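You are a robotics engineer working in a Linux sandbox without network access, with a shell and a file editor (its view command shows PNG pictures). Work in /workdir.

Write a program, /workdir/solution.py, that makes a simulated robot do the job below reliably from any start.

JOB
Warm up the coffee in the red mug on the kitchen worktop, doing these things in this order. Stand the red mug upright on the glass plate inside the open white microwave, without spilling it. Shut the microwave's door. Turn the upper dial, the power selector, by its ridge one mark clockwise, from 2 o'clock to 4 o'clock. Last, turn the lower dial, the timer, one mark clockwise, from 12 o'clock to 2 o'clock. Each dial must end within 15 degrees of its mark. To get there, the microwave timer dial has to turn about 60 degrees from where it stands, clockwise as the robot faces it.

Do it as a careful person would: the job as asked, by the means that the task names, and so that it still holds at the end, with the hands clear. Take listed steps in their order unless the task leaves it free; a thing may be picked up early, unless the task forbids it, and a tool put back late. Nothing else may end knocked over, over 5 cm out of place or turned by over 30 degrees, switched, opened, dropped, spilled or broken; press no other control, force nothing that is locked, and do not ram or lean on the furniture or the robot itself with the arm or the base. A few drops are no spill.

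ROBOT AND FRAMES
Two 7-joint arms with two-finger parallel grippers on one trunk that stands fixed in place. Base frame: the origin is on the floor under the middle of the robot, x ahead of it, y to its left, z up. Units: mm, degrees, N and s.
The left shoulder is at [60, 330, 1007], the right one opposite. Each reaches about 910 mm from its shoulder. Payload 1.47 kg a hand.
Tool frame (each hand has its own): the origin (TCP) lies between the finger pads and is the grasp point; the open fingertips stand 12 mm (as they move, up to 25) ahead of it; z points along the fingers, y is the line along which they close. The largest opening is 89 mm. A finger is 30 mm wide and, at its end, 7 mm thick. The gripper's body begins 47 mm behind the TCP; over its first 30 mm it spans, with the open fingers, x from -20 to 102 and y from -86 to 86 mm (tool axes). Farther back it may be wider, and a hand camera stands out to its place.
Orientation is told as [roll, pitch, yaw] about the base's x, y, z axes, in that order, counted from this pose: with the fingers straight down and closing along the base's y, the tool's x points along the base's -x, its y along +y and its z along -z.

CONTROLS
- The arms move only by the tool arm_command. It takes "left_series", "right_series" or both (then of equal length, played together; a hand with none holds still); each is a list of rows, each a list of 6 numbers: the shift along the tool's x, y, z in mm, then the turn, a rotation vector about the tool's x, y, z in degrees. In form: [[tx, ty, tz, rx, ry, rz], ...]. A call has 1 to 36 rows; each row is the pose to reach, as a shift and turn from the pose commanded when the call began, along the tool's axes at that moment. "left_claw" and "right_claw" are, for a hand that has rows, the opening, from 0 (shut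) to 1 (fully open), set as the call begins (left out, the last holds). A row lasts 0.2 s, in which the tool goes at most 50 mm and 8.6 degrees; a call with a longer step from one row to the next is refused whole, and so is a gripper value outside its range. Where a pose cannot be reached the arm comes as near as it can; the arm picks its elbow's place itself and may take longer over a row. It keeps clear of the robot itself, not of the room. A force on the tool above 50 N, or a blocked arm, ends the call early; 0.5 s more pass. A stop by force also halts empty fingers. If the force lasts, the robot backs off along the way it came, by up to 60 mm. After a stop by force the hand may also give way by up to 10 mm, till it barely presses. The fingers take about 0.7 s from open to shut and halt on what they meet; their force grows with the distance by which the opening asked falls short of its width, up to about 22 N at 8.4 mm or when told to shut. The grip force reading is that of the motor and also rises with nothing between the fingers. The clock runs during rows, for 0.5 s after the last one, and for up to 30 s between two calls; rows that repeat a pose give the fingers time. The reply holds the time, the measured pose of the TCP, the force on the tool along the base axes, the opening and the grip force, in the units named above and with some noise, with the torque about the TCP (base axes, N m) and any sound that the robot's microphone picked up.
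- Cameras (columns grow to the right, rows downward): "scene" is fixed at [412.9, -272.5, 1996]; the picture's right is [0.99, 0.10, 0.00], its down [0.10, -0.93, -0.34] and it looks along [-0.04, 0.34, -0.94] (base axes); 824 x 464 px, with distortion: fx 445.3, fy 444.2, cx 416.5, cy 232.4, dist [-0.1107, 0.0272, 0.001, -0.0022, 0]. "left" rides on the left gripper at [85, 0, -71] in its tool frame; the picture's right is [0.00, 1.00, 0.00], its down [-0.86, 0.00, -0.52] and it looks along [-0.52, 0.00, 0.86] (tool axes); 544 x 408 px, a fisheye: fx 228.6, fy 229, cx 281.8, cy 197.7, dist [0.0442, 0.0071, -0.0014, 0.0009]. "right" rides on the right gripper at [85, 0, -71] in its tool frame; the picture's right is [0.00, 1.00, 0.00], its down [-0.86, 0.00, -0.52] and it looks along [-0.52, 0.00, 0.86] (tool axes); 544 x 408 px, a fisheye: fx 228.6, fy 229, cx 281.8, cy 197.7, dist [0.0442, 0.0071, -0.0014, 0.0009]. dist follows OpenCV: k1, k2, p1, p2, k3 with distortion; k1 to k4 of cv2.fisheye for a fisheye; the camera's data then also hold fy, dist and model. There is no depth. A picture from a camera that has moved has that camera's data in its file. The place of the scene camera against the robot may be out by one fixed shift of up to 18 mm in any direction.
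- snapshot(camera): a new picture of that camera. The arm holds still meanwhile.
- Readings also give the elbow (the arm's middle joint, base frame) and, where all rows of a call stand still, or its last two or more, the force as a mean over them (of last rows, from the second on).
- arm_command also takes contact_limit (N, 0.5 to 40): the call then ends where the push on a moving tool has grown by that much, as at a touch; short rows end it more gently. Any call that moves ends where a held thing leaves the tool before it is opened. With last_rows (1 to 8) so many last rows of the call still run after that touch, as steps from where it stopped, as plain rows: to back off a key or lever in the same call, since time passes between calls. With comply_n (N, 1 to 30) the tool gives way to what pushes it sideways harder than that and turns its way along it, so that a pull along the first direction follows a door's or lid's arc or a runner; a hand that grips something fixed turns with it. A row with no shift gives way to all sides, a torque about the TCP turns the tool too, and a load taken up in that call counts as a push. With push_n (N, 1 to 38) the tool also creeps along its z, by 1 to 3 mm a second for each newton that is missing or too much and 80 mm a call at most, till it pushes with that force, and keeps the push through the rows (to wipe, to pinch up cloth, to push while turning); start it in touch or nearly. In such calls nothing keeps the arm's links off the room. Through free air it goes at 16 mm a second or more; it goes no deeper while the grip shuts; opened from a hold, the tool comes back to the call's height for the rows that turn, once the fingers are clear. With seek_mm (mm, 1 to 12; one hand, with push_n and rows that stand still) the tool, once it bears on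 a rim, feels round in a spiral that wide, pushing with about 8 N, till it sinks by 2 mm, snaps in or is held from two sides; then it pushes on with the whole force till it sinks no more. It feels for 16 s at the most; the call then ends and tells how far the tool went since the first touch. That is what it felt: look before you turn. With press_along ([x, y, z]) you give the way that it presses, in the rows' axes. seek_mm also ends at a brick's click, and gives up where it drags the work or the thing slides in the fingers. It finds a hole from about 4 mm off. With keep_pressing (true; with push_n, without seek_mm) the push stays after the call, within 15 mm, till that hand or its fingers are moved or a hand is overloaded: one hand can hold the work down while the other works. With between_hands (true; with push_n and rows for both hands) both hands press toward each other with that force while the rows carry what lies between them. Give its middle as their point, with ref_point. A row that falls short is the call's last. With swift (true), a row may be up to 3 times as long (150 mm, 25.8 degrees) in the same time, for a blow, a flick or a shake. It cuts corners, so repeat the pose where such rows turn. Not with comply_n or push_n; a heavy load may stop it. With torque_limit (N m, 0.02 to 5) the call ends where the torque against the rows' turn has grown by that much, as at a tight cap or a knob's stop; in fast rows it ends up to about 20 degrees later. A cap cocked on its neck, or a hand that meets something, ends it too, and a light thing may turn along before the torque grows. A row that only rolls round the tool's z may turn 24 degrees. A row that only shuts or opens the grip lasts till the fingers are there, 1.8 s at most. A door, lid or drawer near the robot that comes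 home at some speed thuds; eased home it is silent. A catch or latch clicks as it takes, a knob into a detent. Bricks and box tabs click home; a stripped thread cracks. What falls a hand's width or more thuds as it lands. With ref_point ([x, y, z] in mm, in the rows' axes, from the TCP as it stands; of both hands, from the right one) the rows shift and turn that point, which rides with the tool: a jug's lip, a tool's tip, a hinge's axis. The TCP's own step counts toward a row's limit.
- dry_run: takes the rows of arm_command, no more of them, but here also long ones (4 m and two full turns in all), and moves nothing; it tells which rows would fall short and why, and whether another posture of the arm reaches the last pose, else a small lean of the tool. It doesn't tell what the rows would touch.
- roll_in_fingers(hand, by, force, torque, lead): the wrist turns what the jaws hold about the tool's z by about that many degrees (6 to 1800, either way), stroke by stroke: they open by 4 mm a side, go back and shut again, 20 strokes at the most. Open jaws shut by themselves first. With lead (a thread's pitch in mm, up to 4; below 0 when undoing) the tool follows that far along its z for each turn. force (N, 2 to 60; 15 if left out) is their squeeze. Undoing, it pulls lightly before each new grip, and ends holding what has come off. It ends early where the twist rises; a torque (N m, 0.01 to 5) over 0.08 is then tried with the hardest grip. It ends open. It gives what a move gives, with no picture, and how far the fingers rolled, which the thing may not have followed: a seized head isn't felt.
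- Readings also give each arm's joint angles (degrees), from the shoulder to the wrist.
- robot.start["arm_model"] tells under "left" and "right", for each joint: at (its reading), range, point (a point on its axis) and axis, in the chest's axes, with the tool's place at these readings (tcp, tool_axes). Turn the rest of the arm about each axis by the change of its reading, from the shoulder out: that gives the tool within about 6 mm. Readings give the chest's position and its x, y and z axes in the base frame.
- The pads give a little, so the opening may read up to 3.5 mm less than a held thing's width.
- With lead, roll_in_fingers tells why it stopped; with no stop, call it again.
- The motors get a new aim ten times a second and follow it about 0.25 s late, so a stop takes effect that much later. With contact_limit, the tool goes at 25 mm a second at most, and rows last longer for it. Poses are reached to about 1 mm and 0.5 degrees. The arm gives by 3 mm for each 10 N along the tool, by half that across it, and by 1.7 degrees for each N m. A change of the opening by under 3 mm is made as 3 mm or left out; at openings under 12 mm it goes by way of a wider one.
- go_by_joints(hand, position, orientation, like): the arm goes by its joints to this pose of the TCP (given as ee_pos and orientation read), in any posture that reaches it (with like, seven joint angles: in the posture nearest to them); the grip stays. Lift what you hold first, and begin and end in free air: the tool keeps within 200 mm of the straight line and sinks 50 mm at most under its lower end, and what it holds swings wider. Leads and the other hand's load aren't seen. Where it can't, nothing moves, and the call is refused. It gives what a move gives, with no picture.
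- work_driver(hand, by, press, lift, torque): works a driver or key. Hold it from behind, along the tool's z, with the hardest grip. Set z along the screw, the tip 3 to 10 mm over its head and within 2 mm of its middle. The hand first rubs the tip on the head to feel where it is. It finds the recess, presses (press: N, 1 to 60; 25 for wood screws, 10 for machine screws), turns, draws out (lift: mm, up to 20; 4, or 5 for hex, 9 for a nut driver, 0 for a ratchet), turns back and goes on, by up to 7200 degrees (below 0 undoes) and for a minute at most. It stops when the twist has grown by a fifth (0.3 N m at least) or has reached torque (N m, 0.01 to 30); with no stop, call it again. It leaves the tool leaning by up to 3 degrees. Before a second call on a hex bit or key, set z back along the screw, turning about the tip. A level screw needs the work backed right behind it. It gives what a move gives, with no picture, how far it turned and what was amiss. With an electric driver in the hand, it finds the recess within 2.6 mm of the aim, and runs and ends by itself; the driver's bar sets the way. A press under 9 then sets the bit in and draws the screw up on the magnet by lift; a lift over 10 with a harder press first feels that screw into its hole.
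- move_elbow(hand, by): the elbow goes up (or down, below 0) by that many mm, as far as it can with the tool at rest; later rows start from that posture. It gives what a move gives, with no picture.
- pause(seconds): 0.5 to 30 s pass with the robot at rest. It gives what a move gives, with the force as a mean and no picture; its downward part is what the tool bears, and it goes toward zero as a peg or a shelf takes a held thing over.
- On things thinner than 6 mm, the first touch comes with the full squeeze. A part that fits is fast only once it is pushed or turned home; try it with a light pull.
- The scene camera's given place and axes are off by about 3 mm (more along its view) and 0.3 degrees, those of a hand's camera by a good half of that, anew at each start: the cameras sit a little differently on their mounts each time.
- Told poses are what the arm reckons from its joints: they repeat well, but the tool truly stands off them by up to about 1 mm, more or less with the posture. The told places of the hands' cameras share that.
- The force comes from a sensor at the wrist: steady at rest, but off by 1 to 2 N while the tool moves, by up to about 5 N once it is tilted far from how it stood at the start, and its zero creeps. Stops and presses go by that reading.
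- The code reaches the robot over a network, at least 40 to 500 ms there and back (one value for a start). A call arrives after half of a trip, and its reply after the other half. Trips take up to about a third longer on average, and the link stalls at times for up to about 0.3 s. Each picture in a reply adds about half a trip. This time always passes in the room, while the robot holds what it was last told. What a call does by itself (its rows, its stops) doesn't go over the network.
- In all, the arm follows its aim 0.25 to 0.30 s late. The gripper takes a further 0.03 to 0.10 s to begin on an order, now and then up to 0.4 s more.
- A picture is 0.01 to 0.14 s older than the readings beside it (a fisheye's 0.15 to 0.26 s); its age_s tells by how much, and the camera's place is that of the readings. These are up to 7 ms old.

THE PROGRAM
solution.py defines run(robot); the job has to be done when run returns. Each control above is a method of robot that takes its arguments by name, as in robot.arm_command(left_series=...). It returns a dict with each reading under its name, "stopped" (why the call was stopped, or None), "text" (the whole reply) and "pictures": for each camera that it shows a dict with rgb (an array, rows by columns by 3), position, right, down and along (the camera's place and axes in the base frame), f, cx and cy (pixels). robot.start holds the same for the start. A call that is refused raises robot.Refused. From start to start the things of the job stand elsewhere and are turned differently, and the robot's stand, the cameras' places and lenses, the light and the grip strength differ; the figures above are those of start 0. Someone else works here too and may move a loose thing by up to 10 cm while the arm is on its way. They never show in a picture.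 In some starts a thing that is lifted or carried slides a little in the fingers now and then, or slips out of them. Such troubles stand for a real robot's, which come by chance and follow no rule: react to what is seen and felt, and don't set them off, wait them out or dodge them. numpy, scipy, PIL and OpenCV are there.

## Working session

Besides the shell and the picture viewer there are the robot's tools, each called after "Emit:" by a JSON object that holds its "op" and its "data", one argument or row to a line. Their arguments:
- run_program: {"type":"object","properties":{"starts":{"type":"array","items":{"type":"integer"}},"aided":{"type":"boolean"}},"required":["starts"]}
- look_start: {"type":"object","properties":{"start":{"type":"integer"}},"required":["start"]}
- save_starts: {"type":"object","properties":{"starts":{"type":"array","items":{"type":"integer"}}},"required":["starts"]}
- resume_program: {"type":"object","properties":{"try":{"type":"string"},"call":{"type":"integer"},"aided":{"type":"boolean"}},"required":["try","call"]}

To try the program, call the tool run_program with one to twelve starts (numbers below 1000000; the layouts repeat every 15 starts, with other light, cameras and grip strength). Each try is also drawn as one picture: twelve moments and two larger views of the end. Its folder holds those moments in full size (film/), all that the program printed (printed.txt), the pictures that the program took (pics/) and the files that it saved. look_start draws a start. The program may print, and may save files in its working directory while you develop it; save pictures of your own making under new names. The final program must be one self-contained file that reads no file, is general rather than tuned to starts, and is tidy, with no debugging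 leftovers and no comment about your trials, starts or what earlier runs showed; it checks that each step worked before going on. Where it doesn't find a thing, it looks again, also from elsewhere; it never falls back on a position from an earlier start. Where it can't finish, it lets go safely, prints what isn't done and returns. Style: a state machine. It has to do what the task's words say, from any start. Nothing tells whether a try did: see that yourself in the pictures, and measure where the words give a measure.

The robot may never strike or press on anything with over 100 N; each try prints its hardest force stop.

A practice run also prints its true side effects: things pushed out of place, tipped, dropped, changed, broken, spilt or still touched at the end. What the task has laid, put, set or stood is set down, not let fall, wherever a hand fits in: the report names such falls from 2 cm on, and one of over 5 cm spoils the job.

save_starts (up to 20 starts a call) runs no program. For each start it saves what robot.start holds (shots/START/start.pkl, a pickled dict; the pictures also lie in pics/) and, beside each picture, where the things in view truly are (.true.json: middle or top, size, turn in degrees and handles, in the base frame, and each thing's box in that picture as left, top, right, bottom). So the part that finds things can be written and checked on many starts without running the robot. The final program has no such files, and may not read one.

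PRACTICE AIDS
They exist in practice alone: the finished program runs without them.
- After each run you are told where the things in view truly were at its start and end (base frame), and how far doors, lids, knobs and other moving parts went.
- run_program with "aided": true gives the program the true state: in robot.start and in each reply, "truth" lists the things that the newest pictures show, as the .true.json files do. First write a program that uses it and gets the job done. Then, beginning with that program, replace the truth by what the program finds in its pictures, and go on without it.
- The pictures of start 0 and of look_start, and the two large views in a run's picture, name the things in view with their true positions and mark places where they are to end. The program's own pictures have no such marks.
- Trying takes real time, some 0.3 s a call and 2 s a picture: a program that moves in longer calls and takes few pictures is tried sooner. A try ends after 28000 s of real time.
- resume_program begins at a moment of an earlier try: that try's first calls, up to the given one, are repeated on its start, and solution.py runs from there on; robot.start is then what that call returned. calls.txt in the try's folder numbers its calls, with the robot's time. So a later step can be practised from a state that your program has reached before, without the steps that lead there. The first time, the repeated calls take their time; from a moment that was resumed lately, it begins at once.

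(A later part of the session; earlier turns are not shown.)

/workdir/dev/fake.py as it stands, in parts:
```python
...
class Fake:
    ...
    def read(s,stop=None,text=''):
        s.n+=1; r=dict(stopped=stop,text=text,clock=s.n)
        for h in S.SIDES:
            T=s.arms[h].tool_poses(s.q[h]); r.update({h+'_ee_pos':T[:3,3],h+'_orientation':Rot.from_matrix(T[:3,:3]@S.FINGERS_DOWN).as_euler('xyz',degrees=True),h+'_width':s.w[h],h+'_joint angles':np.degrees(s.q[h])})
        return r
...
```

Emit:
{"op": "run_program", "data": {
  "starts": [2017,2018,2020,2021,2022,2023,2024]
}}

```text
start 2017: the program ran to its end; ended at 304 s after 106 calls; force stops 0; side effects: none; picture: runs/021_start2017/film.png
truly, at the start (base frame, mm): mug middle [536.0, -348.0, 957.0], turned 88.0 degrees; microwave plate top [834.0, 227.0, 902.0], turned -90.0 degrees; microwave door middle [482.0, 394.0, 991.0], turned to 90.0 degrees (shut 0.0, open 100.0); microwave power dial middle [640.0, 6.0, 1044.0], turned to 60.0 degrees (shut 0.0, open 180.0); microwave timer dial middle [640.0, 6.0, 947.0], turned to 0.0 degrees (shut 0.0, open 300.0); pod lid middle [739.0, -300.0, 1148.0], turned to -0.0 degrees (shut 0.0, open 85.0)
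truly, at the end (base frame, mm): mug middle [831.0, 223.0, 949.0], turned -145.0 degrees; microwave door middle [668.0, 236.0, 991.0], turned to -0.0 degrees (shut 0.0, open 100.0); microwave power dial middle [640.0, 6.0, 1044.0], turned to 120.1 degrees (shut 0.0, open 180.0); microwave timer dial middle [640.0, 6.0, 947.0], turned to 59.3 degrees (shut 0.0, open 300.0)
truly, parts that move: microwave door turns from 0 (shut) to 100 (open) degrees: 90 at the start, -0 to 90 on the way, -0 at the end; microwave power dial turns from 0 (shut) to 180 (open) degrees: 60 at the start, 60 to 120.2 on the way, 120.1 at the end; microwave timer dial turns from 0 (shut) to 300 (open) degrees: 0 at the start, 0 to 65.9 on the way, 59.3 at the end; pod lid turns from 0 (shut) to 85 (open) degrees: -0 at the start, -0 to -0 on the way, -0 at the end; brew button slides from 0 (shut) to 3 (open) mm: -0 at the start, -0 to -0 on the way, -0 at the end; top drawer slides from 0 (shut) to 455 (open) mm: 0 at the start, 0 to 0 on the way, 0 at the end; second drawer slides from 0 (shut) to 455 (open) mm: 0 at the start, 0 to 0 on the way, 0 at the end; microwave turntable turns from 0 (shut) to 90 (open) degrees: 0 at the start, 0 to 358.7 on the way, 358.7 at the end
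The coffee is warming up.

start 2018: the program ran to its end; ended at 323 s after 108 calls; force stops 0; side effects: none; picture: runs/021_start2018/film.png
truly, at the start (base frame, mm): mug middle [509.0, -346.0, 957.0], turned 85.0 degrees; microwave plate top [834.0, 227.0, 902.0], turned -90.0 degrees; microwave door middle [482.0, 394.0, 991.0], turned to 90.0 degrees (shut 0.0, open 100.0); microwave power dial middle [640.0, 6.0, 1044.0], turned to 60.0 degrees (shut 0.0, open 180.0); microwave timer dial middle [640.0, 6.0, 947.0], turned to 0.0 degrees (shut 0.0, open 300.0); pod lid middle [739.0, -300.0, 1148.0], turned to -0.0 degrees (shut 0.0, open 85.0)
truly, at the end (base frame, mm): mug middle [831.0, 223.0, 949.0], turned -133.0 degrees; microwave door middle [668.0, 236.0, 991.0], turned to -0.0 degrees (shut 0.0, open 100.0); microwave power dial middle [640.0, 6.0, 1044.0], turned to 120.1 degrees (shut 0.0, open 180.0); microwave timer dial middle [640.0, 6.0, 947.0], turned to 59.3 degrees (shut 0.0, open 300.0)
truly, parts that move: microwave door turns from 0 (shut) to 100 (open) degrees: 90 at the start, -0 to 90 on the way, -0 at the end; microwave power dial turns from 0 (shut) to 180 (open) degrees: 60 at the start, 59.7 to 120.1 on the way, 120.1 at the end; microwave timer dial turns from 0 (shut) to 300 (open) degrees: 0 at the start, 0 to 66.1 on the way, 59.3 at the end; pod lid turns from 0 (shut) to 85 (open) degrees: -0 at the start, -0 to -0 on the way, -0 at the end; brew button slides from 0 (shut) to 3 (open) mm: -0 at the start, -0 to -0 on the way, -0 at the end; top drawer slides from 0 (shut) to 455 (open) mm: 0 at the start, 0 to 0 on the way, 0 at the end; second drawer slides from 0 (shut) to 455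 (open) mm: 0 at the start, 0 to 0 on the way, 0 at the end; microwave turntable turns from 0 (shut) to 90 (open) degrees: 0 at the start, 0 to 373.6 on the way, 373.6 at the end
The coffee is warming up.

start 2020: the program ran to its end; ended at 300 s after 100 calls; force stops 0; side effects: none; picture: runs/021_start2020/film.png
truly, at the start (base frame, mm): mug middle [421.0, -379.0, 957.0], turned -36.0 degrees; microwave plate top [734.0, 227.0, 902.0], turned -90.0 degrees; microwave door middle [382.0, 394.0, 991.0], turned to 90.0 degrees (shut 0.0, open 100.0); microwave power dial middle [540.0, 6.0, 1044.0], turned to 60.0 degrees (shut 0.0, open 180.0); microwave timer dial middle [540.0, 6.0, 947.0], turned to 0.0 degrees (shut 0.0, open 300.0); tea towel middle [692.0, 180.0, 1123.0], its own corners [[806.0, 347.0, 1121.0], [801.0, 345.0, 1123.0], [802.0, 338.0, 1124.0], [802.0, 333.0, 1126.0]], 27% lying open; pod lid middle [639.0, -300.0, 1148.0], turned to -0.0 degrees (shut 0.0, open 85.0)
truly, at the end (base frame, mm): mug middle [735.0, 232.0, 949.0], turned 23.0 degrees; microwave door middle [568.0, 236.0, 991.0], turned to -0.0 degrees (shut 0.0, open 100.0); microwave power dial middle [540.0, 6.0, 1044.0], turned to 119.8 degrees (shut 0.0, open 180.0); microwave timer dial middle [540.0, 6.0, 947.0], turned to 58.1 degrees (shut 0.0, open 300.0); mug middle [546.0, -620.0, 957.0], turned -60.0 degrees
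truly, parts that move: microwave door turns from 0 (shut) to 100 (open) degrees: 90 at the start, -0 to 90 on the way, -0 at the end; microwave power dial turns from 0 (shut) to 180 (open) degrees: 60 at the start, 59.4 to 119.8 on the way, 119.8 at the end; microwave timer dial turns from 0 (shut) to 300 (open) degrees: 0 at the start, 0 to 66 on the way, 58.1 at the end; pod lid turns from 0 (shut) to 85 (open) degrees: -0 at the start, -0 to -0 on the way, -0 at the end; top drawer slides from 0 (shut) to 455 (open) mm: 0 at the start, 0 to 0 on the way, 0 at the end; brew button slides from 0 (shut) to 3 (open) mm: -0 at the start, -0 to -0 on the way, -0 at the end; second drawer slides from 0 (shut) to 455 (open) mm: 0 at the start, 0 to 0 on the way, 0 at the end; microwave turntable turns from 0 (shut) to 90 (open) degrees: 0 at the start, 0 to 362.7 on the way, 362.7 at the end
The coffee is warming up.

start 2021: the program ran to its end; ended at 323 s after 119 calls; force stops 0; side effects: none; picture: runs/021_start2021/film.png
truly, at the start (base frame, mm): mug middle [630.0, -182.0, 957.0], turned 50.0 degrees; microwave plate top [934.0, 227.0, 902.0], turned -90.0 degrees; microwave door middle [582.0, 394.0, 991.0], turned to 90.0 degrees (shut 0.0, open 100.0); microwave power dial middle [740.0, 6.0, 1044.0], turned to 60.0 degrees (shut 0.0, open 180.0); microwave timer dial middle [740.0, 6.0, 947.0], turned to 0.0 degrees (shut 0.0, open 300.0)
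truly, at the end (base frame, mm): mug middle [930.0, 226.0, 949.0], turned 145.0 degrees; microwave door middle [768.0, 236.0, 991.0], turned to -0.0 degrees (shut 0.0, open 100.0); microwave power dial middle [740.0, 6.0, 1044.0], turned to 120.2 degrees (shut 0.0, open 180.0); microwave timer dial middle [740.0, 6.0, 947.0], turned to 60.0 degrees (shut 0.0, open 300.0)
truly, parts that move: microwave door turns from 0 (shut) to 100 (open) degrees: 90 at the start, -0 to 90 on the way, -0 at the end; microwave power dial turns from 0 (shut) to 180 (open) degrees: 60 at the start, 59 to 120.2 on the way, 120.2 at the end; microwave timer dial turns from 0 (shut) to 300 (open) degrees: 0 at the start, 0 to 66 on the way, 60 at the end; pod lid turns from 0 (shut) to 85 (open) degrees: -0 at the start, -0 to -0 on the way, -0 at the end; brew button slides from 0 (shut) to 3 (open) mm: -0 at the start, -0 to -0 on the way, -0 at the end; top drawer slides from 0 (shut) to 455 (open) mm: 0 at the start, 0 to 0 on the way, 0 at the end; second drawer slides from 0 (shut) to 455 (open) mm: 0 at the start, 0 to 0 on the way, 0 at the end; microwave turntable turns from 0 (shut) to 90 (open) degrees: 0 at the start, 0 to 622.1 on the way, 622.1 at the end
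The coffee is warming up.

start 2022: the program ran to its end; ended at 345 s after 117 calls; force stops 0; side effects: none; picture: runs/021_start2022/film.png
truly, at the start (base frame, mm): mug middle [671.0, -288.0, 957.0], turned -92.0 degrees; microwave plate top [933.0, 228.0, 902.0], turned -90.0 degrees; microwave door middle [582.0, 394.0, 991.0], turned to 90.0 degrees (shut 0.0, open 100.0); microwave power dial middle [740.0, 7.0, 1044.0], turned to 60.0 degrees (shut 0.0, open 180.0); microwave timer dial middle [740.0, 7.0, 947.0], turned to 0.0 degrees (shut 0.0, open 300.0); mug middle [746.0, -620.0, 957.0], turned -60.0 degrees
truly, at the end (base frame, mm): mug middle [933.0, 226.0, 949.0], turned 162.0 degrees; microwave door middle [768.0, 236.0, 991.0], turned to -0.0 degrees (shut 0.0, open 100.0); microwave power dial middle [740.0, 7.0, 1044.0], turned to 120.3 degrees (shut 0.0, open 180.0); microwave timer dial middle [740.0, 7.0, 947.0], turned to 59.6 degrees (shut 0.0, open 300.0)
truly, parts that move: microwave door turns from 0 (shut) to 100 (open) degrees: 90 at the start, -0 to 90 on the way, -0 at the end; microwave power dial turns from 0 (shut) to 180 (open) degrees: 60 at the start, 59.9 to 120.4 on the way, 120.3 at the end; microwave timer dial turns from 0 (shut) to 300 (open) degrees: 0 at the start, 0 to 65.7 on the way, 59.6 at the end; pod lid turns from 0 (shut) to 85 (open) degrees: -0 at the start, -0 to -0 on the way, -0 at the end; coffee maker power button slides from 0 (shut) to 3 (open) mm: -0 at the start, -0 to -0 on the way, -0 at the end; brew button slides from 0 (shut) to 3 (open) mm: -0 at the start, -0 to -0 on the way, -0 at the end; top drawer slides from 0 (shut) to 455 (open) mm: 0 at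 the start, 0 to 0 on the way, 0 at the end; second drawer slides from 0 (shut) to 455 (open) mm: 0 at the start, 0 to 0 on the way, 0 at the end
The coffee is warming up.

start 2023: the program ran to its end; ended at 269 s after 85 calls; force stops 0; side effects: none; picture: runs/021_start2023/film.png
truly, at the start (base frame, mm): mug middle [595.0, -191.0, 957.0], turned 29.0 degrees; microwave plate top [884.0, 277.0, 902.0], turned -90.0 degrees; microwave door middle [532.0, 444.0, 991.0], turned to 90.0 degrees (shut 0.0, open 100.0); microwave power dial middle [690.0, 56.0, 1044.0], turned to 60.0 degrees (shut 0.0, open 180.0); microwave timer dial middle [690.0, 56.0, 947.0], turned to 0.0 degrees (shut 0.0, open 300.0); pod lid middle [789.0, -250.0, 1148.0], turned to -0.0 degrees (shut 0.0, open 85.0)
truly, at the end (base frame, mm): mug middle [894.0, 280.0, 949.0], turned -45.0 degrees; microwave door middle [718.0, 286.0, 991.0], turned to -0.0 degrees (shut 0.0, open 100.0); microwave power dial middle [690.0, 56.0, 1044.0], turned to 119.8 degrees (shut 0.0, open 180.0); microwave timer dial middle [690.0, 56.0, 947.0], turned to 59.0 degrees (shut 0.0, open 300.0)
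truly, parts that move: microwave door turns from 0 (shut) to 100 (open) degrees: 90 at the start, -0 to 90 on the way, -0 at the end; microwave power dial turns from 0 (shut) to 180 (open) degrees: 60 at the start, 59.6 to 119.9 on the way, 119.8 at the end; microwave timer dial turns from 0 (shut) to 300 (open) degrees: 0 at the start, 0 to 66.2 on the way, 59 at the end; pod lid turns from 0 (shut) to 85 (open) degrees: -0 at the start, -0 to -0 on the way, -0 at the end; brew button slides from 0 (shut) to 3 (open) mm: -0 at the start, -0 to -0 on the way, -0 at the end; top drawer slides from 0 (shut) to 455 (open) mm: 0 at the start, 0 to 0 on the way, 0 at the end; second drawer slides from 0 (shut) to 455 (open) mm: 0 at the start, 0 to 0 on the way, 0 at the end; microwave turntable turns from 0 (shut) to 90 (open) degrees: 0 at the start, 0 to 404.6 on the way, 404.6 at the end
The coffee is warming up.

start 2024: the program ran to its end; ended at 325 s after 114 calls; force stops 0; side effects: none; picture: runs/021_start2024/film.png
truly, at the start (base frame, mm): mug middle [605.0, -417.0, 957.0], turned 169.0 degrees; microwave plate top [883.0, -23.0, 902.0], turned -90.0 degrees; microwave door middle [532.0, 144.0, 991.0], turned to 90.0 degrees (shut 0.0, open 100.0); microwave power dial middle [690.0, -244.0, 1044.0], turned to 60.0 degrees (shut 0.0, open 180.0); microwave timer dial middle [690.0, -244.0, 947.0], turned to 0.0 degrees (shut 0.0, open 300.0)
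truly, at the end (base frame, mm): mug middle [892.0, -20.0, 949.0], turned -50.0 degrees; microwave door middle [718.0, -14.0, 991.0], turned to -0.0 degrees (shut 0.0, open 100.0); microwave power dial middle [690.0, -244.0, 1044.0], turned to 120.3 degrees (shut 0.0, open 180.0); microwave timer dial middle [690.0, -244.0, 947.0], turned to 59.0 degrees (shut 0.0, open 300.0)
truly, parts that move: microwave door turns from 0 (shut) to 100 (open) degrees: 90 at the start, -0 to 90 on the way, -0 at the end; microwave power dial turns from 0 (shut) to 180 (open) degrees: 60 at the start, 58.9 to 120.3 on the way, 120.3 at the end; microwave timer dial turns from 0 (shut) to 300 (open) degrees: 0 at the start, 0 to 66.4 on the way, 59 at the end; pod lid turns from 0 (shut) to 85 (open) degrees: -0 at the start, -0 to -0 on the way, -0 at the end; brew button slides from 0 (shut) to 3 (open) mm: -0 at the start, -0 to -0 on the way, -0 at the end; top drawer slides from 0 (shut) to 455 (open) mm: 0 at the start, 0 to 0 on the way, 0 at the end; second drawer slides from 0 (shut) to 455 (open) mm: 0 at the start, 0 to 0 on the way, 0 at the end; microwave turntable turns from 0 (shut) to 90 (open) degrees: 0 at the start, 0 to 357.4 on the way, 357.4 at the end
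The coffee is warming up.
```

```bash
grep -v " ok " /tmp/fz_c.txt | cut -c1-330; wc -l < /tmp/fz_c.txt
```

```text
33
```

View /workdir/runs/020_start2019/film.png

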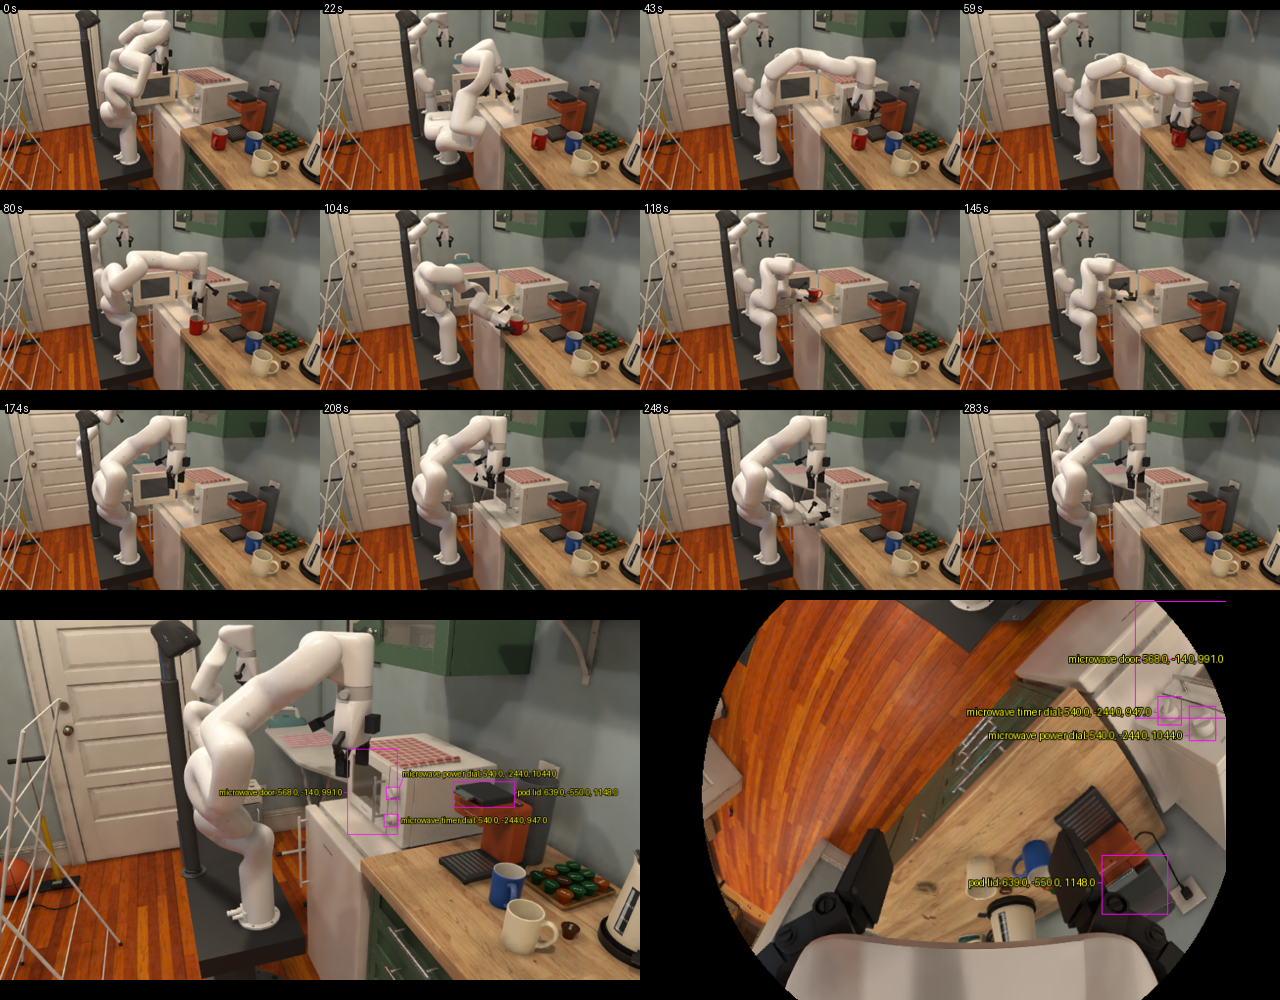

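Emit:
{"op": "run_program", "data": {
  "starts": [91509,304512,617700,845101,73214,555557,190028,732611]
}}

```text
start 91509: the program ran to its end; ended at 293 s after 113 calls; force stops 0; side effects: none; picture: runs/022_start91509/film.png
truly, at the start (base frame, mm): mug middle [459.0, -628.0, 957.0], turned -146.0 degrees; microwave plate top [733.0, -23.0, 902.0], turned -90.0 degrees; microwave door middle [382.0, 144.0, 991.0], turned to 90.0 degrees (shut 0.0, open 100.0); microwave power dial middle [540.0, -244.0, 1044.0], turned to 60.0 degrees (shut 0.0, open 180.0); microwave timer dial middle [540.0, -244.0, 947.0], turned to 0.0 degrees (shut 0.0, open 300.0); pod lid middle [639.0, -550.0, 1148.0], turned to -0.0 degrees (shut 0.0, open 85.0); tea towel middle [692.0, -70.0, 1123.0], its own corners [[806.0, 97.0, 1121.0], [801.0, 95.0, 1123.0], [802.0, 88.0, 1124.0], [802.0, 83.0, 1126.0]], 27% lying open
truly, at the end (base frame, mm): mug middle [732.0, -29.0, 949.0], turned -163.0 degrees; microwave door middle [568.0, -14.0, 991.0], turned to -0.0 degrees (shut 0.0, open 100.0); microwave power dial middle [540.0, -244.0, 1044.0], turned to 119.6 degrees (shut 0.0, open 180.0); microwave timer dial middle [540.0, -244.0, 947.0], turned to 59.7 degrees (shut 0.0, open 300.0); pod lid middle [639.0, -550.0, 1148.0], turned to -0.0 degrees (shut 0.0, open 85.0)
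truly, parts that move: microwave door turns from 0 (shut) to 100 (open) degrees: 90 at the start, -0 to 90 on the way, -0 at the end; microwave power dial turns from 0 (shut) to 180 (open) degrees: 60 at the start, 59 to 119.9 on the way, 119.6 at the end; microwave timer dial turns from 0 (shut) to 300 (open) degrees: 0 at the start, 0 to 66.1 on the way, 59.7 at the end; pod lid turns from 0 (shut) to 85 (open) degrees: -0 at the start, -0 to -0 on the way, -0 at the end; top drawer slides from 0 (shut) to 455 (open) mm: 0 at the start, 0 to 0 on the way, 0 at the end; second drawer slides from 0 (shut) to 455 (open) mm: 0 at the start, 0 to 0 on the way, 0 at the end; coffee maker power button slides from 0 (shut) to 3 (open) mm: -0 at the start, -0 to -0 on the way, -0 at the end; microwave turntable turns from 0 (shut) to 90 (open) degrees: 0 at the start, 0 to 537.9 on the way, 537.9 at the end
The coffee is warming up.

start 304512: the program ran to its end; ended at 367 s after 111 calls; force stops 0; side effects: none; picture: runs/022_start304512/film.png
truly, at the start (base frame, mm): mug middle [671.0, -288.0, 957.0], turned -92.0 degrees; microwave plate top [934.0, 227.0, 902.0], turned -90.0 degrees; microwave door middle [582.0, 394.0, 991.0], turned to 90.0 degrees (shut 0.0, open 100.0); microwave power dial middle [740.0, 6.0, 1044.0], turned to 60.0 degrees (shut 0.0, open 180.0); microwave timer dial middle [740.0, 6.0, 947.0], turned to 0.0 degrees (shut 0.0, open 300.0); mug middle [746.0, -620.0, 957.0], turned -60.0 degrees
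truly, at the end (base frame, mm): microwave door middle [768.0, 236.0, 991.0], turned to -0.0 degrees (shut 0.0, open 100.0); microwave power dial middle [740.0, 6.0, 1044.0], turned to 119.8 degrees (shut 0.0, open 180.0); microwave timer dial middle [740.0, 6.0, 947.0], turned to 58.9 degrees (shut 0.0, open 300.0)
truly, parts that move: microwave door turns from 0 (shut) to 100 (open) degrees: 90 at the start, -0 to 90 on the way, -0 at the end; microwave power dial turns from 0 (shut) to 180 (open) degrees: 60 at the start, 59.7 to 119.8 on the way, 119.8 at the end; microwave timer dial turns from 0 (shut) to 300 (open) degrees: 0 at the start, 0 to 65.9 on the way, 58.9 at the end; pod lid turns from 0 (shut) to 85 (open) degrees: -0 at the start, -0 to -0 on the way, -0 at the end; coffee maker power button slides from 0 (shut) to 3 (open) mm: -0 at the start, -0 to -0 on the way, -0 at the end; brew button slides from 0 (shut) to 3 (open) mm: -0 at the start, -0 to -0 on the way, -0 at the end; top drawer slides from 0 (shut) to 455 (open) mm: 0 at the start, 0 to 0 on the way, 0 at the end; second drawer slides from 0 (shut) to 455 (open) mm: 0 at the start, 0 to 0 on the way, 0 at the end
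The coffee is warming up.

start 617700: the program ran to its end; ended at 309 s after 113 calls; force stops 0; side effects: none; picture: runs/022_start617700/film.png
truly, at the start (base frame, mm): mug middle [586.0, -223.0, 957.0], turned 167.0 degrees; microwave plate top [834.0, 227.0, 902.0], turned -90.0 degrees; microwave door middle [482.0, 394.0, 991.0], turned to 90.0 degrees (shut 0.0, open 100.0); microwave power dial middle [640.0, 6.0, 1044.0], turned to 60.0 degrees (shut 0.0, open 180.0); microwave timer dial middle [640.0, 6.0, 947.0], turned to 0.0 degrees (shut 0.0, open 300.0); pod lid middle [739.0, -300.0, 1148.0], turned to -0.0 degrees (shut 0.0, open 85.0); tea towel middle [792.0, 180.0, 1123.0], its own corners [[906.0, 347.0, 1121.0], [901.0, 345.0, 1123.0], [902.0, 338.0, 1124.0], [902.0, 333.0, 1126.0]], 27% lying open; coffee maker power button middle [836.0, -268.0, 1114.0], slid to -0.0 (shut 0.0, open 3.0)
truly, at the end (base frame, mm): mug middle [829.0, 223.0, 949.0], turned 177.0 degrees; microwave door middle [668.0, 236.0, 991.0], turned to -0.0 degrees (shut 0.0, open 100.0); microwave power dial middle [640.0, 6.0, 1044.0], turned to 119.9 degrees (shut 0.0, open 180.0); microwave timer dial middle [640.0, 6.0, 947.0], turned to 59.9 degrees (shut 0.0, open 300.0)
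truly, parts that move: microwave door turns from 0 (shut) to 100 (open) degrees: 90 at the start, -0 to 90 on the way, -0 at the end; microwave power dial turns from 0 (shut) to 180 (open) degrees: 60 at the start, 60 to 119.9 on the way, 119.9 at the end; microwave timer dial turns from 0 (shut) to 300 (open) degrees: 0 at the start, 0 to 66.2 on the way, 59.9 at the end; pod lid turns from 0 (shut) to 85 (open) degrees: -0 at the start, -0 to -0 on the way, -0 at the end; coffee maker power button slides from 0 (shut) to 3 (open) mm: -0 at the start, -0 to -0 on the way, -0 at the end; brew button slides from 0 (shut) to 3 (open) mm: -0 at the start, -0 to -0 on the way, -0 at the end; top drawer slides from 0 (shut) to 455 (open) mm: 0 at the start, 0 to 0 on the way, 0 at the end; second drawer slides from 0 (shut) to 455 (open) mm: 0 at the start, 0 to 0 on the way, 0 at the end
The coffee is warming up.

start 845101: the program ran to its end; ended at 324 s after 117 calls; force stops 0; side effects: none; picture: runs/022_start845101/film.png
truly, at the start (base frame, mm): mug middle [447.0, -512.0, 957.0], turned 137.0 degrees; microwave plate top [733.0, -23.0, 902.0], turned -90.0 degrees; microwave door middle [382.0, 144.0, 991.0], turned to 90.0 degrees (shut 0.0, open 100.0); microwave power dial middle [540.0, -244.0, 1044.0], turned to 60.0 degrees (shut 0.0, open 180.0); microwave timer dial middle [540.0, -244.0, 947.0], turned to 0.0 degrees (shut 0.0, open 300.0); tea towel middle [692.0, -70.0, 1123.0], its own corners [[806.0, 97.0, 1121.0], [801.0, 95.0, 1123.0], [802.0, 88.0, 1124.0], [802.0, 83.0, 1126.0]], 27% lying open
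truly, at the end (base frame, mm): mug middle [743.0, -46.0, 949.0], turned 135.0 degrees; microwave door middle [568.0, -14.0, 991.0], turned to -0.0 degrees (shut 0.0, open 100.0); microwave power dial middle [540.0, -244.0, 1044.0], turned to 120.0 degrees (shut 0.0, open 180.0); microwave timer dial middle [540.0, -244.0, 947.0], turned to 60.0 degrees (shut 0.0, open 300.0); pod lid middle [639.0, -550.0, 1148.0], turned to -0.0 degrees (shut 0.0, open 85.0)
truly, parts that move: microwave door turns from 0 (shut) to 100 (open) degrees: 90 at the start, -0 to 90 on the way, -0 at the end; microwave power dial turns from 0 (shut) to 180 (open) degrees: 60 at the start, 58.9 to 120 on the way, 120 at the end; microwave timer dial turns from 0 (shut) to 300 (open) degrees: 0 at the start, 0 to 65.9 on the way, 60 at the end; pod lid turns from 0 (shut) to 85 (open) degrees: -0 at the start, -0 to -0 on the way, -0 at the end; brew button slides from 0 (shut) to 3 (open) mm: -0 at the start, -0 to -0 on the way, -0 at the end; coffee maker power button slides from 0 (shut) to 3 (open) mm: -0 at the start, -0 to -0 on the way, -0 at the end; top drawer slides from 0 (shut) to 455 (open) mm: 0 at the start, 0 to 0 on the way, 0 at the end; second drawer slides from 0 (shut) to 455 (open) mm: 0 at the start, 0 to 0 on the way, 0 at the end
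The coffee is warming up.

start 73214: the program ran to its end; ended at 400 s after 112 calls; force stops 0; side effects: none; picture: runs/022_start73214/film.png
truly, at the start (base frame, mm): mug middle [605.0, -417.0, 957.0], turned 169.0 degrees; microwave plate top [883.0, -23.0, 902.0], turned -90.0 degrees; microwave door middle [532.0, 144.0, 991.0], turned to 90.0 degrees (shut 0.0, open 100.0); microwave power dial middle [690.0, -244.0, 1044.0], turned to 60.0 degrees (shut 0.0, open 180.0); microwave timer dial middle [690.0, -244.0, 947.0], turned to 0.0 degrees (shut 0.0, open 300.0)
truly, at the end (base frame, mm): mug middle [888.0, -25.0, 949.0], turned -27.0 degrees; microwave door middle [718.0, -14.0, 991.0], turned to -0.0 degrees (shut 0.0, open 100.0); microwave power dial middle [690.0, -244.0, 1044.0], turned to 119.9 degrees (shut 0.0, open 180.0); microwave timer dial middle [690.0, -244.0, 947.0], turned to 58.5 degrees (shut 0.0, open 300.0)
truly, parts that move: microwave door turns from 0 (shut) to 100 (open) degrees: 90 at the start, -0 to 90 on the way, -0 at the end; microwave power dial turns from 0 (shut) to 180 (open) degrees: 60 at the start, 58.6 to 120 on the way, 119.9 at the end; microwave timer dial turns from 0 (shut) to 300 (open) degrees: 0 at the start, 0 to 66.1 on the way, 58.5 at the end; pod lid turns from 0 (shut) to 85 (open) degrees: -0 at the start, -0 to -0 on the way, -0 at the end; brew button slides from 0 (shut) to 3 (open) mm: -0 at the start, -0 to -0 on the way, -0 at the end; top drawer slides from 0 (shut) to 455 (open) mm: 0 at the start, 0 to 0 on the way, 0 at the end; second drawer slides from 0 (shut) to 455 (open) mm: 0 at the start, 0 to 0 on the way, 0 at the end; microwave turntable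 turns from 0 (shut) to 90 (open) degrees: 0 at the start, 0 to 382.5 on the way, 382.5 at the end
The coffee is warming up.

start 555557: the program ran to its end; ended at 311 s after 111 calls; force stops 0; side effects: none; picture: runs/022_start555557/film.png
truly, at the start (base frame, mm): mug middle [525.0, -424.0, 957.0], turned 153.0 degrees; microwave plate top [833.0, 228.0, 902.0], turned -90.0 degrees; microwave door middle [482.0, 394.0, 991.0], turned to 90.0 degrees (shut 0.0, open 100.0); microwave power dial middle [640.0, 7.0, 1044.0], turned to 60.0 degrees (shut 0.0, open 180.0); microwave timer dial middle [640.0, 7.0, 947.0], turned to 0.0 degrees (shut 0.0, open 300.0)
truly, at the end (base frame, mm): mug middle [827.0, 226.0, 949.0], turned -178.0 degrees; microwave door middle [668.0, 236.0, 991.0], turned to -0.0 degrees (shut 0.0, open 100.0); microwave power dial middle [640.0, 7.0, 1044.0], turned to 120.0 degrees (shut 0.0, open 180.0); microwave timer dial middle [640.0, 7.0, 947.0], turned to 59.7 degrees (shut 0.0, open 300.0)
truly, parts that move: microwave door turns from 0 (shut) to 100 (open) degrees: 90 at the start, -0 to 90 on the way, -0 at the end; microwave power dial turns from 0 (shut) to 180 (open) degrees: 60 at the start, 59.2 to 120 on the way, 120 at the end; microwave timer dial turns from 0 (shut) to 300 (open) degrees: 0 at the start, 0 to 66 on the way, 59.7 at the end; pod lid turns from 0 (shut) to 85 (open) degrees: -0 at the start, -0 to -0 on the way, -0 at the end; brew button slides from 0 (shut) to 3 (open) mm: -0 at the start, -0 to -0 on the way, -0 at the end; kettle lid turns from 0 (shut) to 82 (open) degrees: -0 at the start, -0 to -0 on the way, -0 at the end; kettle switch turns from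 0 (shut) to 14 (open) degrees: 0 at the start, 0 to 0 on the way, 0 at the end; top drawer slides from 0 (shut) to 455 (open) mm: 0 at the start, 0 to 0 on the way, 0 at the end
The coffee is warming up.

start 190028: the program ran to its end; ended at 316 s after 107 calls; force stops 0; side effects: none; picture: runs/022_start190028/film.png
truly, at the start (base frame, mm): mug middle [509.0, -346.0, 957.0], turned 85.0 degrees; microwave plate top [834.0, 227.0, 902.0], turned -90.0 degrees; microwave door middle [482.0, 394.0, 991.0], turned to 90.0 degrees (shut 0.0, open 100.0); microwave power dial middle [640.0, 6.0, 1044.0], turned to 60.0 degrees (shut 0.0, open 180.0); microwave timer dial middle [640.0, 6.0, 947.0], turned to 0.0 degrees (shut 0.0, open 300.0)
truly, at the end (base frame, mm): mug middle [833.0, 221.0, 949.0], turned -130.0 degrees; microwave door middle [668.0, 236.0, 991.0], turned to -0.0 degrees (shut 0.0, open 100.0); microwave power dial middle [640.0, 6.0, 1044.0], turned to 120.0 degrees (shut 0.0, open 180.0); microwave timer dial middle [640.0, 6.0, 947.0], turned to 58.7 degrees (shut 0.0, open 300.0)
truly, parts that move: microwave door turns from 0 (shut) to 100 (open) degrees: 90 at the start, -0 to 90 on the way, -0 at the end; microwave power dial turns from 0 (shut) to 180 (open) degrees: 60 at the start, 60 to 120 on the way, 120 at the end; microwave timer dial turns from 0 (shut) to 300 (open) degrees: 0 at the start, 0 to 65.4 on the way, 58.7 at the end; pod lid turns from 0 (shut) to 85 (open) degrees: -0 at the start, -0 to -0 on the way, -0 at the end; top drawer slides from 0 (shut) to 455 (open) mm: 0 at the start, 0 to 0 on the way, 0 at the end; second drawer slides from 0 (shut) to 455 (open) mm: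 0 at the start, 0 to 0 on the way, 0 at the end; microwave turntable turns from 0 (shut) to 90 (open) degrees: 0 at the start, 0 to 385.5 on the way, 385.5 at the end; coffee maker power button slides from 0 (shut) to 3 (open) mm: -0 at the start, -0 to -0 on the way, -0 at the end
The coffee is warming up.

start 732611: the program ran to its end; ended at 330 s after 118 calls; force stops 0; side effects: none; picture: runs/022_start732611/film.png
truly, at the start (base frame, mm): mug middle [630.0, -182.0, 957.0], turned 50.0 degrees; microwave plate top [934.0, 227.0, 902.0], turned -90.0 degrees; microwave door middle [582.0, 394.0, 991.0], turned to 90.0 degrees (shut 0.0, open 100.0); microwave power dial middle [740.0, 6.0, 1044.0], turned to 60.0 degrees (shut 0.0, open 180.0); microwave timer dial middle [740.0, 6.0, 947.0], turned to 0.0 degrees (shut 0.0, open 300.0); mug middle [746.0, -620.0, 957.0], turned -60.0 degrees
truly, at the end (base frame, mm): mug middle [929.0, 227.0, 949.0], turned -177.0 degrees; microwave door middle [768.0, 236.0, 991.0], turned to -0.0 degrees (shut 0.0, open 100.0); microwave power dial middle [740.0, 6.0, 1044.0], turned to 119.7 degrees (shut 0.0, open 180.0); microwave timer dial middle [740.0, 6.0, 947.0], turned to 59.9 degrees (shut 0.0, open 300.0)
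truly, parts that move: microwave door turns from 0 (shut) to 100 (open) degrees: 90 at the start, -0 to 90 on the way, -0 at the end; microwave power dial turns from 0 (shut) to 180 (open) degrees: 60 at the start, 59 to 119.7 on the way, 119.7 at the end; microwave timer dial turns from 0 (shut) to 300 (open) degrees: 0 at the start, 0 to 66.2 on the way, 59.9 at the end; pod lid turns from 0 (shut) to 85 (open) degrees: -0 at the start, -0 to -0 on the way, -0 at the end; brew button slides from 0 (shut) to 3 (open) mm: -0 at the start, -0 to -0 on the way, -0 at the end; coffee maker power button slides from 0 (shut) to 3 (open) mm: -0 at the start, -0 to -0 on the way, -0 at the end; top drawer slides from 0 (shut) to 455 (open) mm: 0 at the start, 0 to 0 on the way, 0 at the end; second drawer slides from 0 (shut) to 455 (open) mm: 0 at the start, 0 to 0 on the way, 0 at the end
The coffee is warming up.
```

```bash
cd /workdir/runs/022_start304512; ls pics/*.png | sed 's/pics.//; s/.png//' | tail -9 | tr '\n' ' '; python3 - <<'EOF'
import glob,cv2,numpy as np
f=sorted(glob.glob('pics/*.png'))
cv2.imwrite('/tmp/chk.png',np.hstack([cv2.imread(x) for x in f[-7:-5]])); print(f[-7:-5])
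EOF
grep -v " ok " /tmp/fz_c.txt | cut -c1-330; wc -l < /tmp/fz_c.txt; md5sum /workdir/solution.py solution.py
```

```text
077_left 081_left 085_left 090_left 103_left 110_left 120_left 124_left 134_left ['pics/085_left.png', 'pics/090_left.png']
42 [776. 239.] [  18. -410.] 46 [] ['Setback: no way leads to the mug', 'Not done: stand the red mug on the plate, shut the door, turn the power selector, turn the timer'] cpu 10 rows 65
60
dbe1e39fb730bb0011858daa3aec7b9b  /workdir/solution.py
dbe1e39fb730bb0011858daa3aec7b9b  solution.py
```

View /tmp/chk.png

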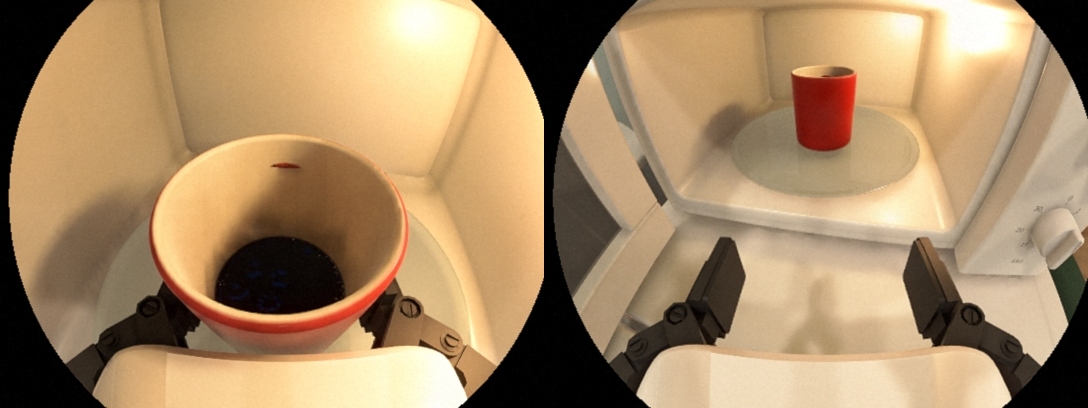

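```bash
cd /workdir && md5sum solution.py && wc -l solution.py && python3 -c "import ast;ast.parse(open('solution.py').read());print('parses')" && grep -nE "open\(|truth|pickle|np\.load|imread|imwrite|\.save\(" solution.py; grep -nE "^(import|from) " solution.py
```

```text
dbe1e39fb730bb0011858daa3aec7b9b  solution.py
1349 solution.py
parses
7:from dataclasses import dataclass, replace
8:from functools import partial
9:from itertools import cycle, islice, product
11:import cv2
12:import numpy as np
13:from scipy.ndimage import gaussian_filter1d, map_coordinates
14:from scipy.optimize import least_squares
15:from scipy.spatial.transform import Rotation
```

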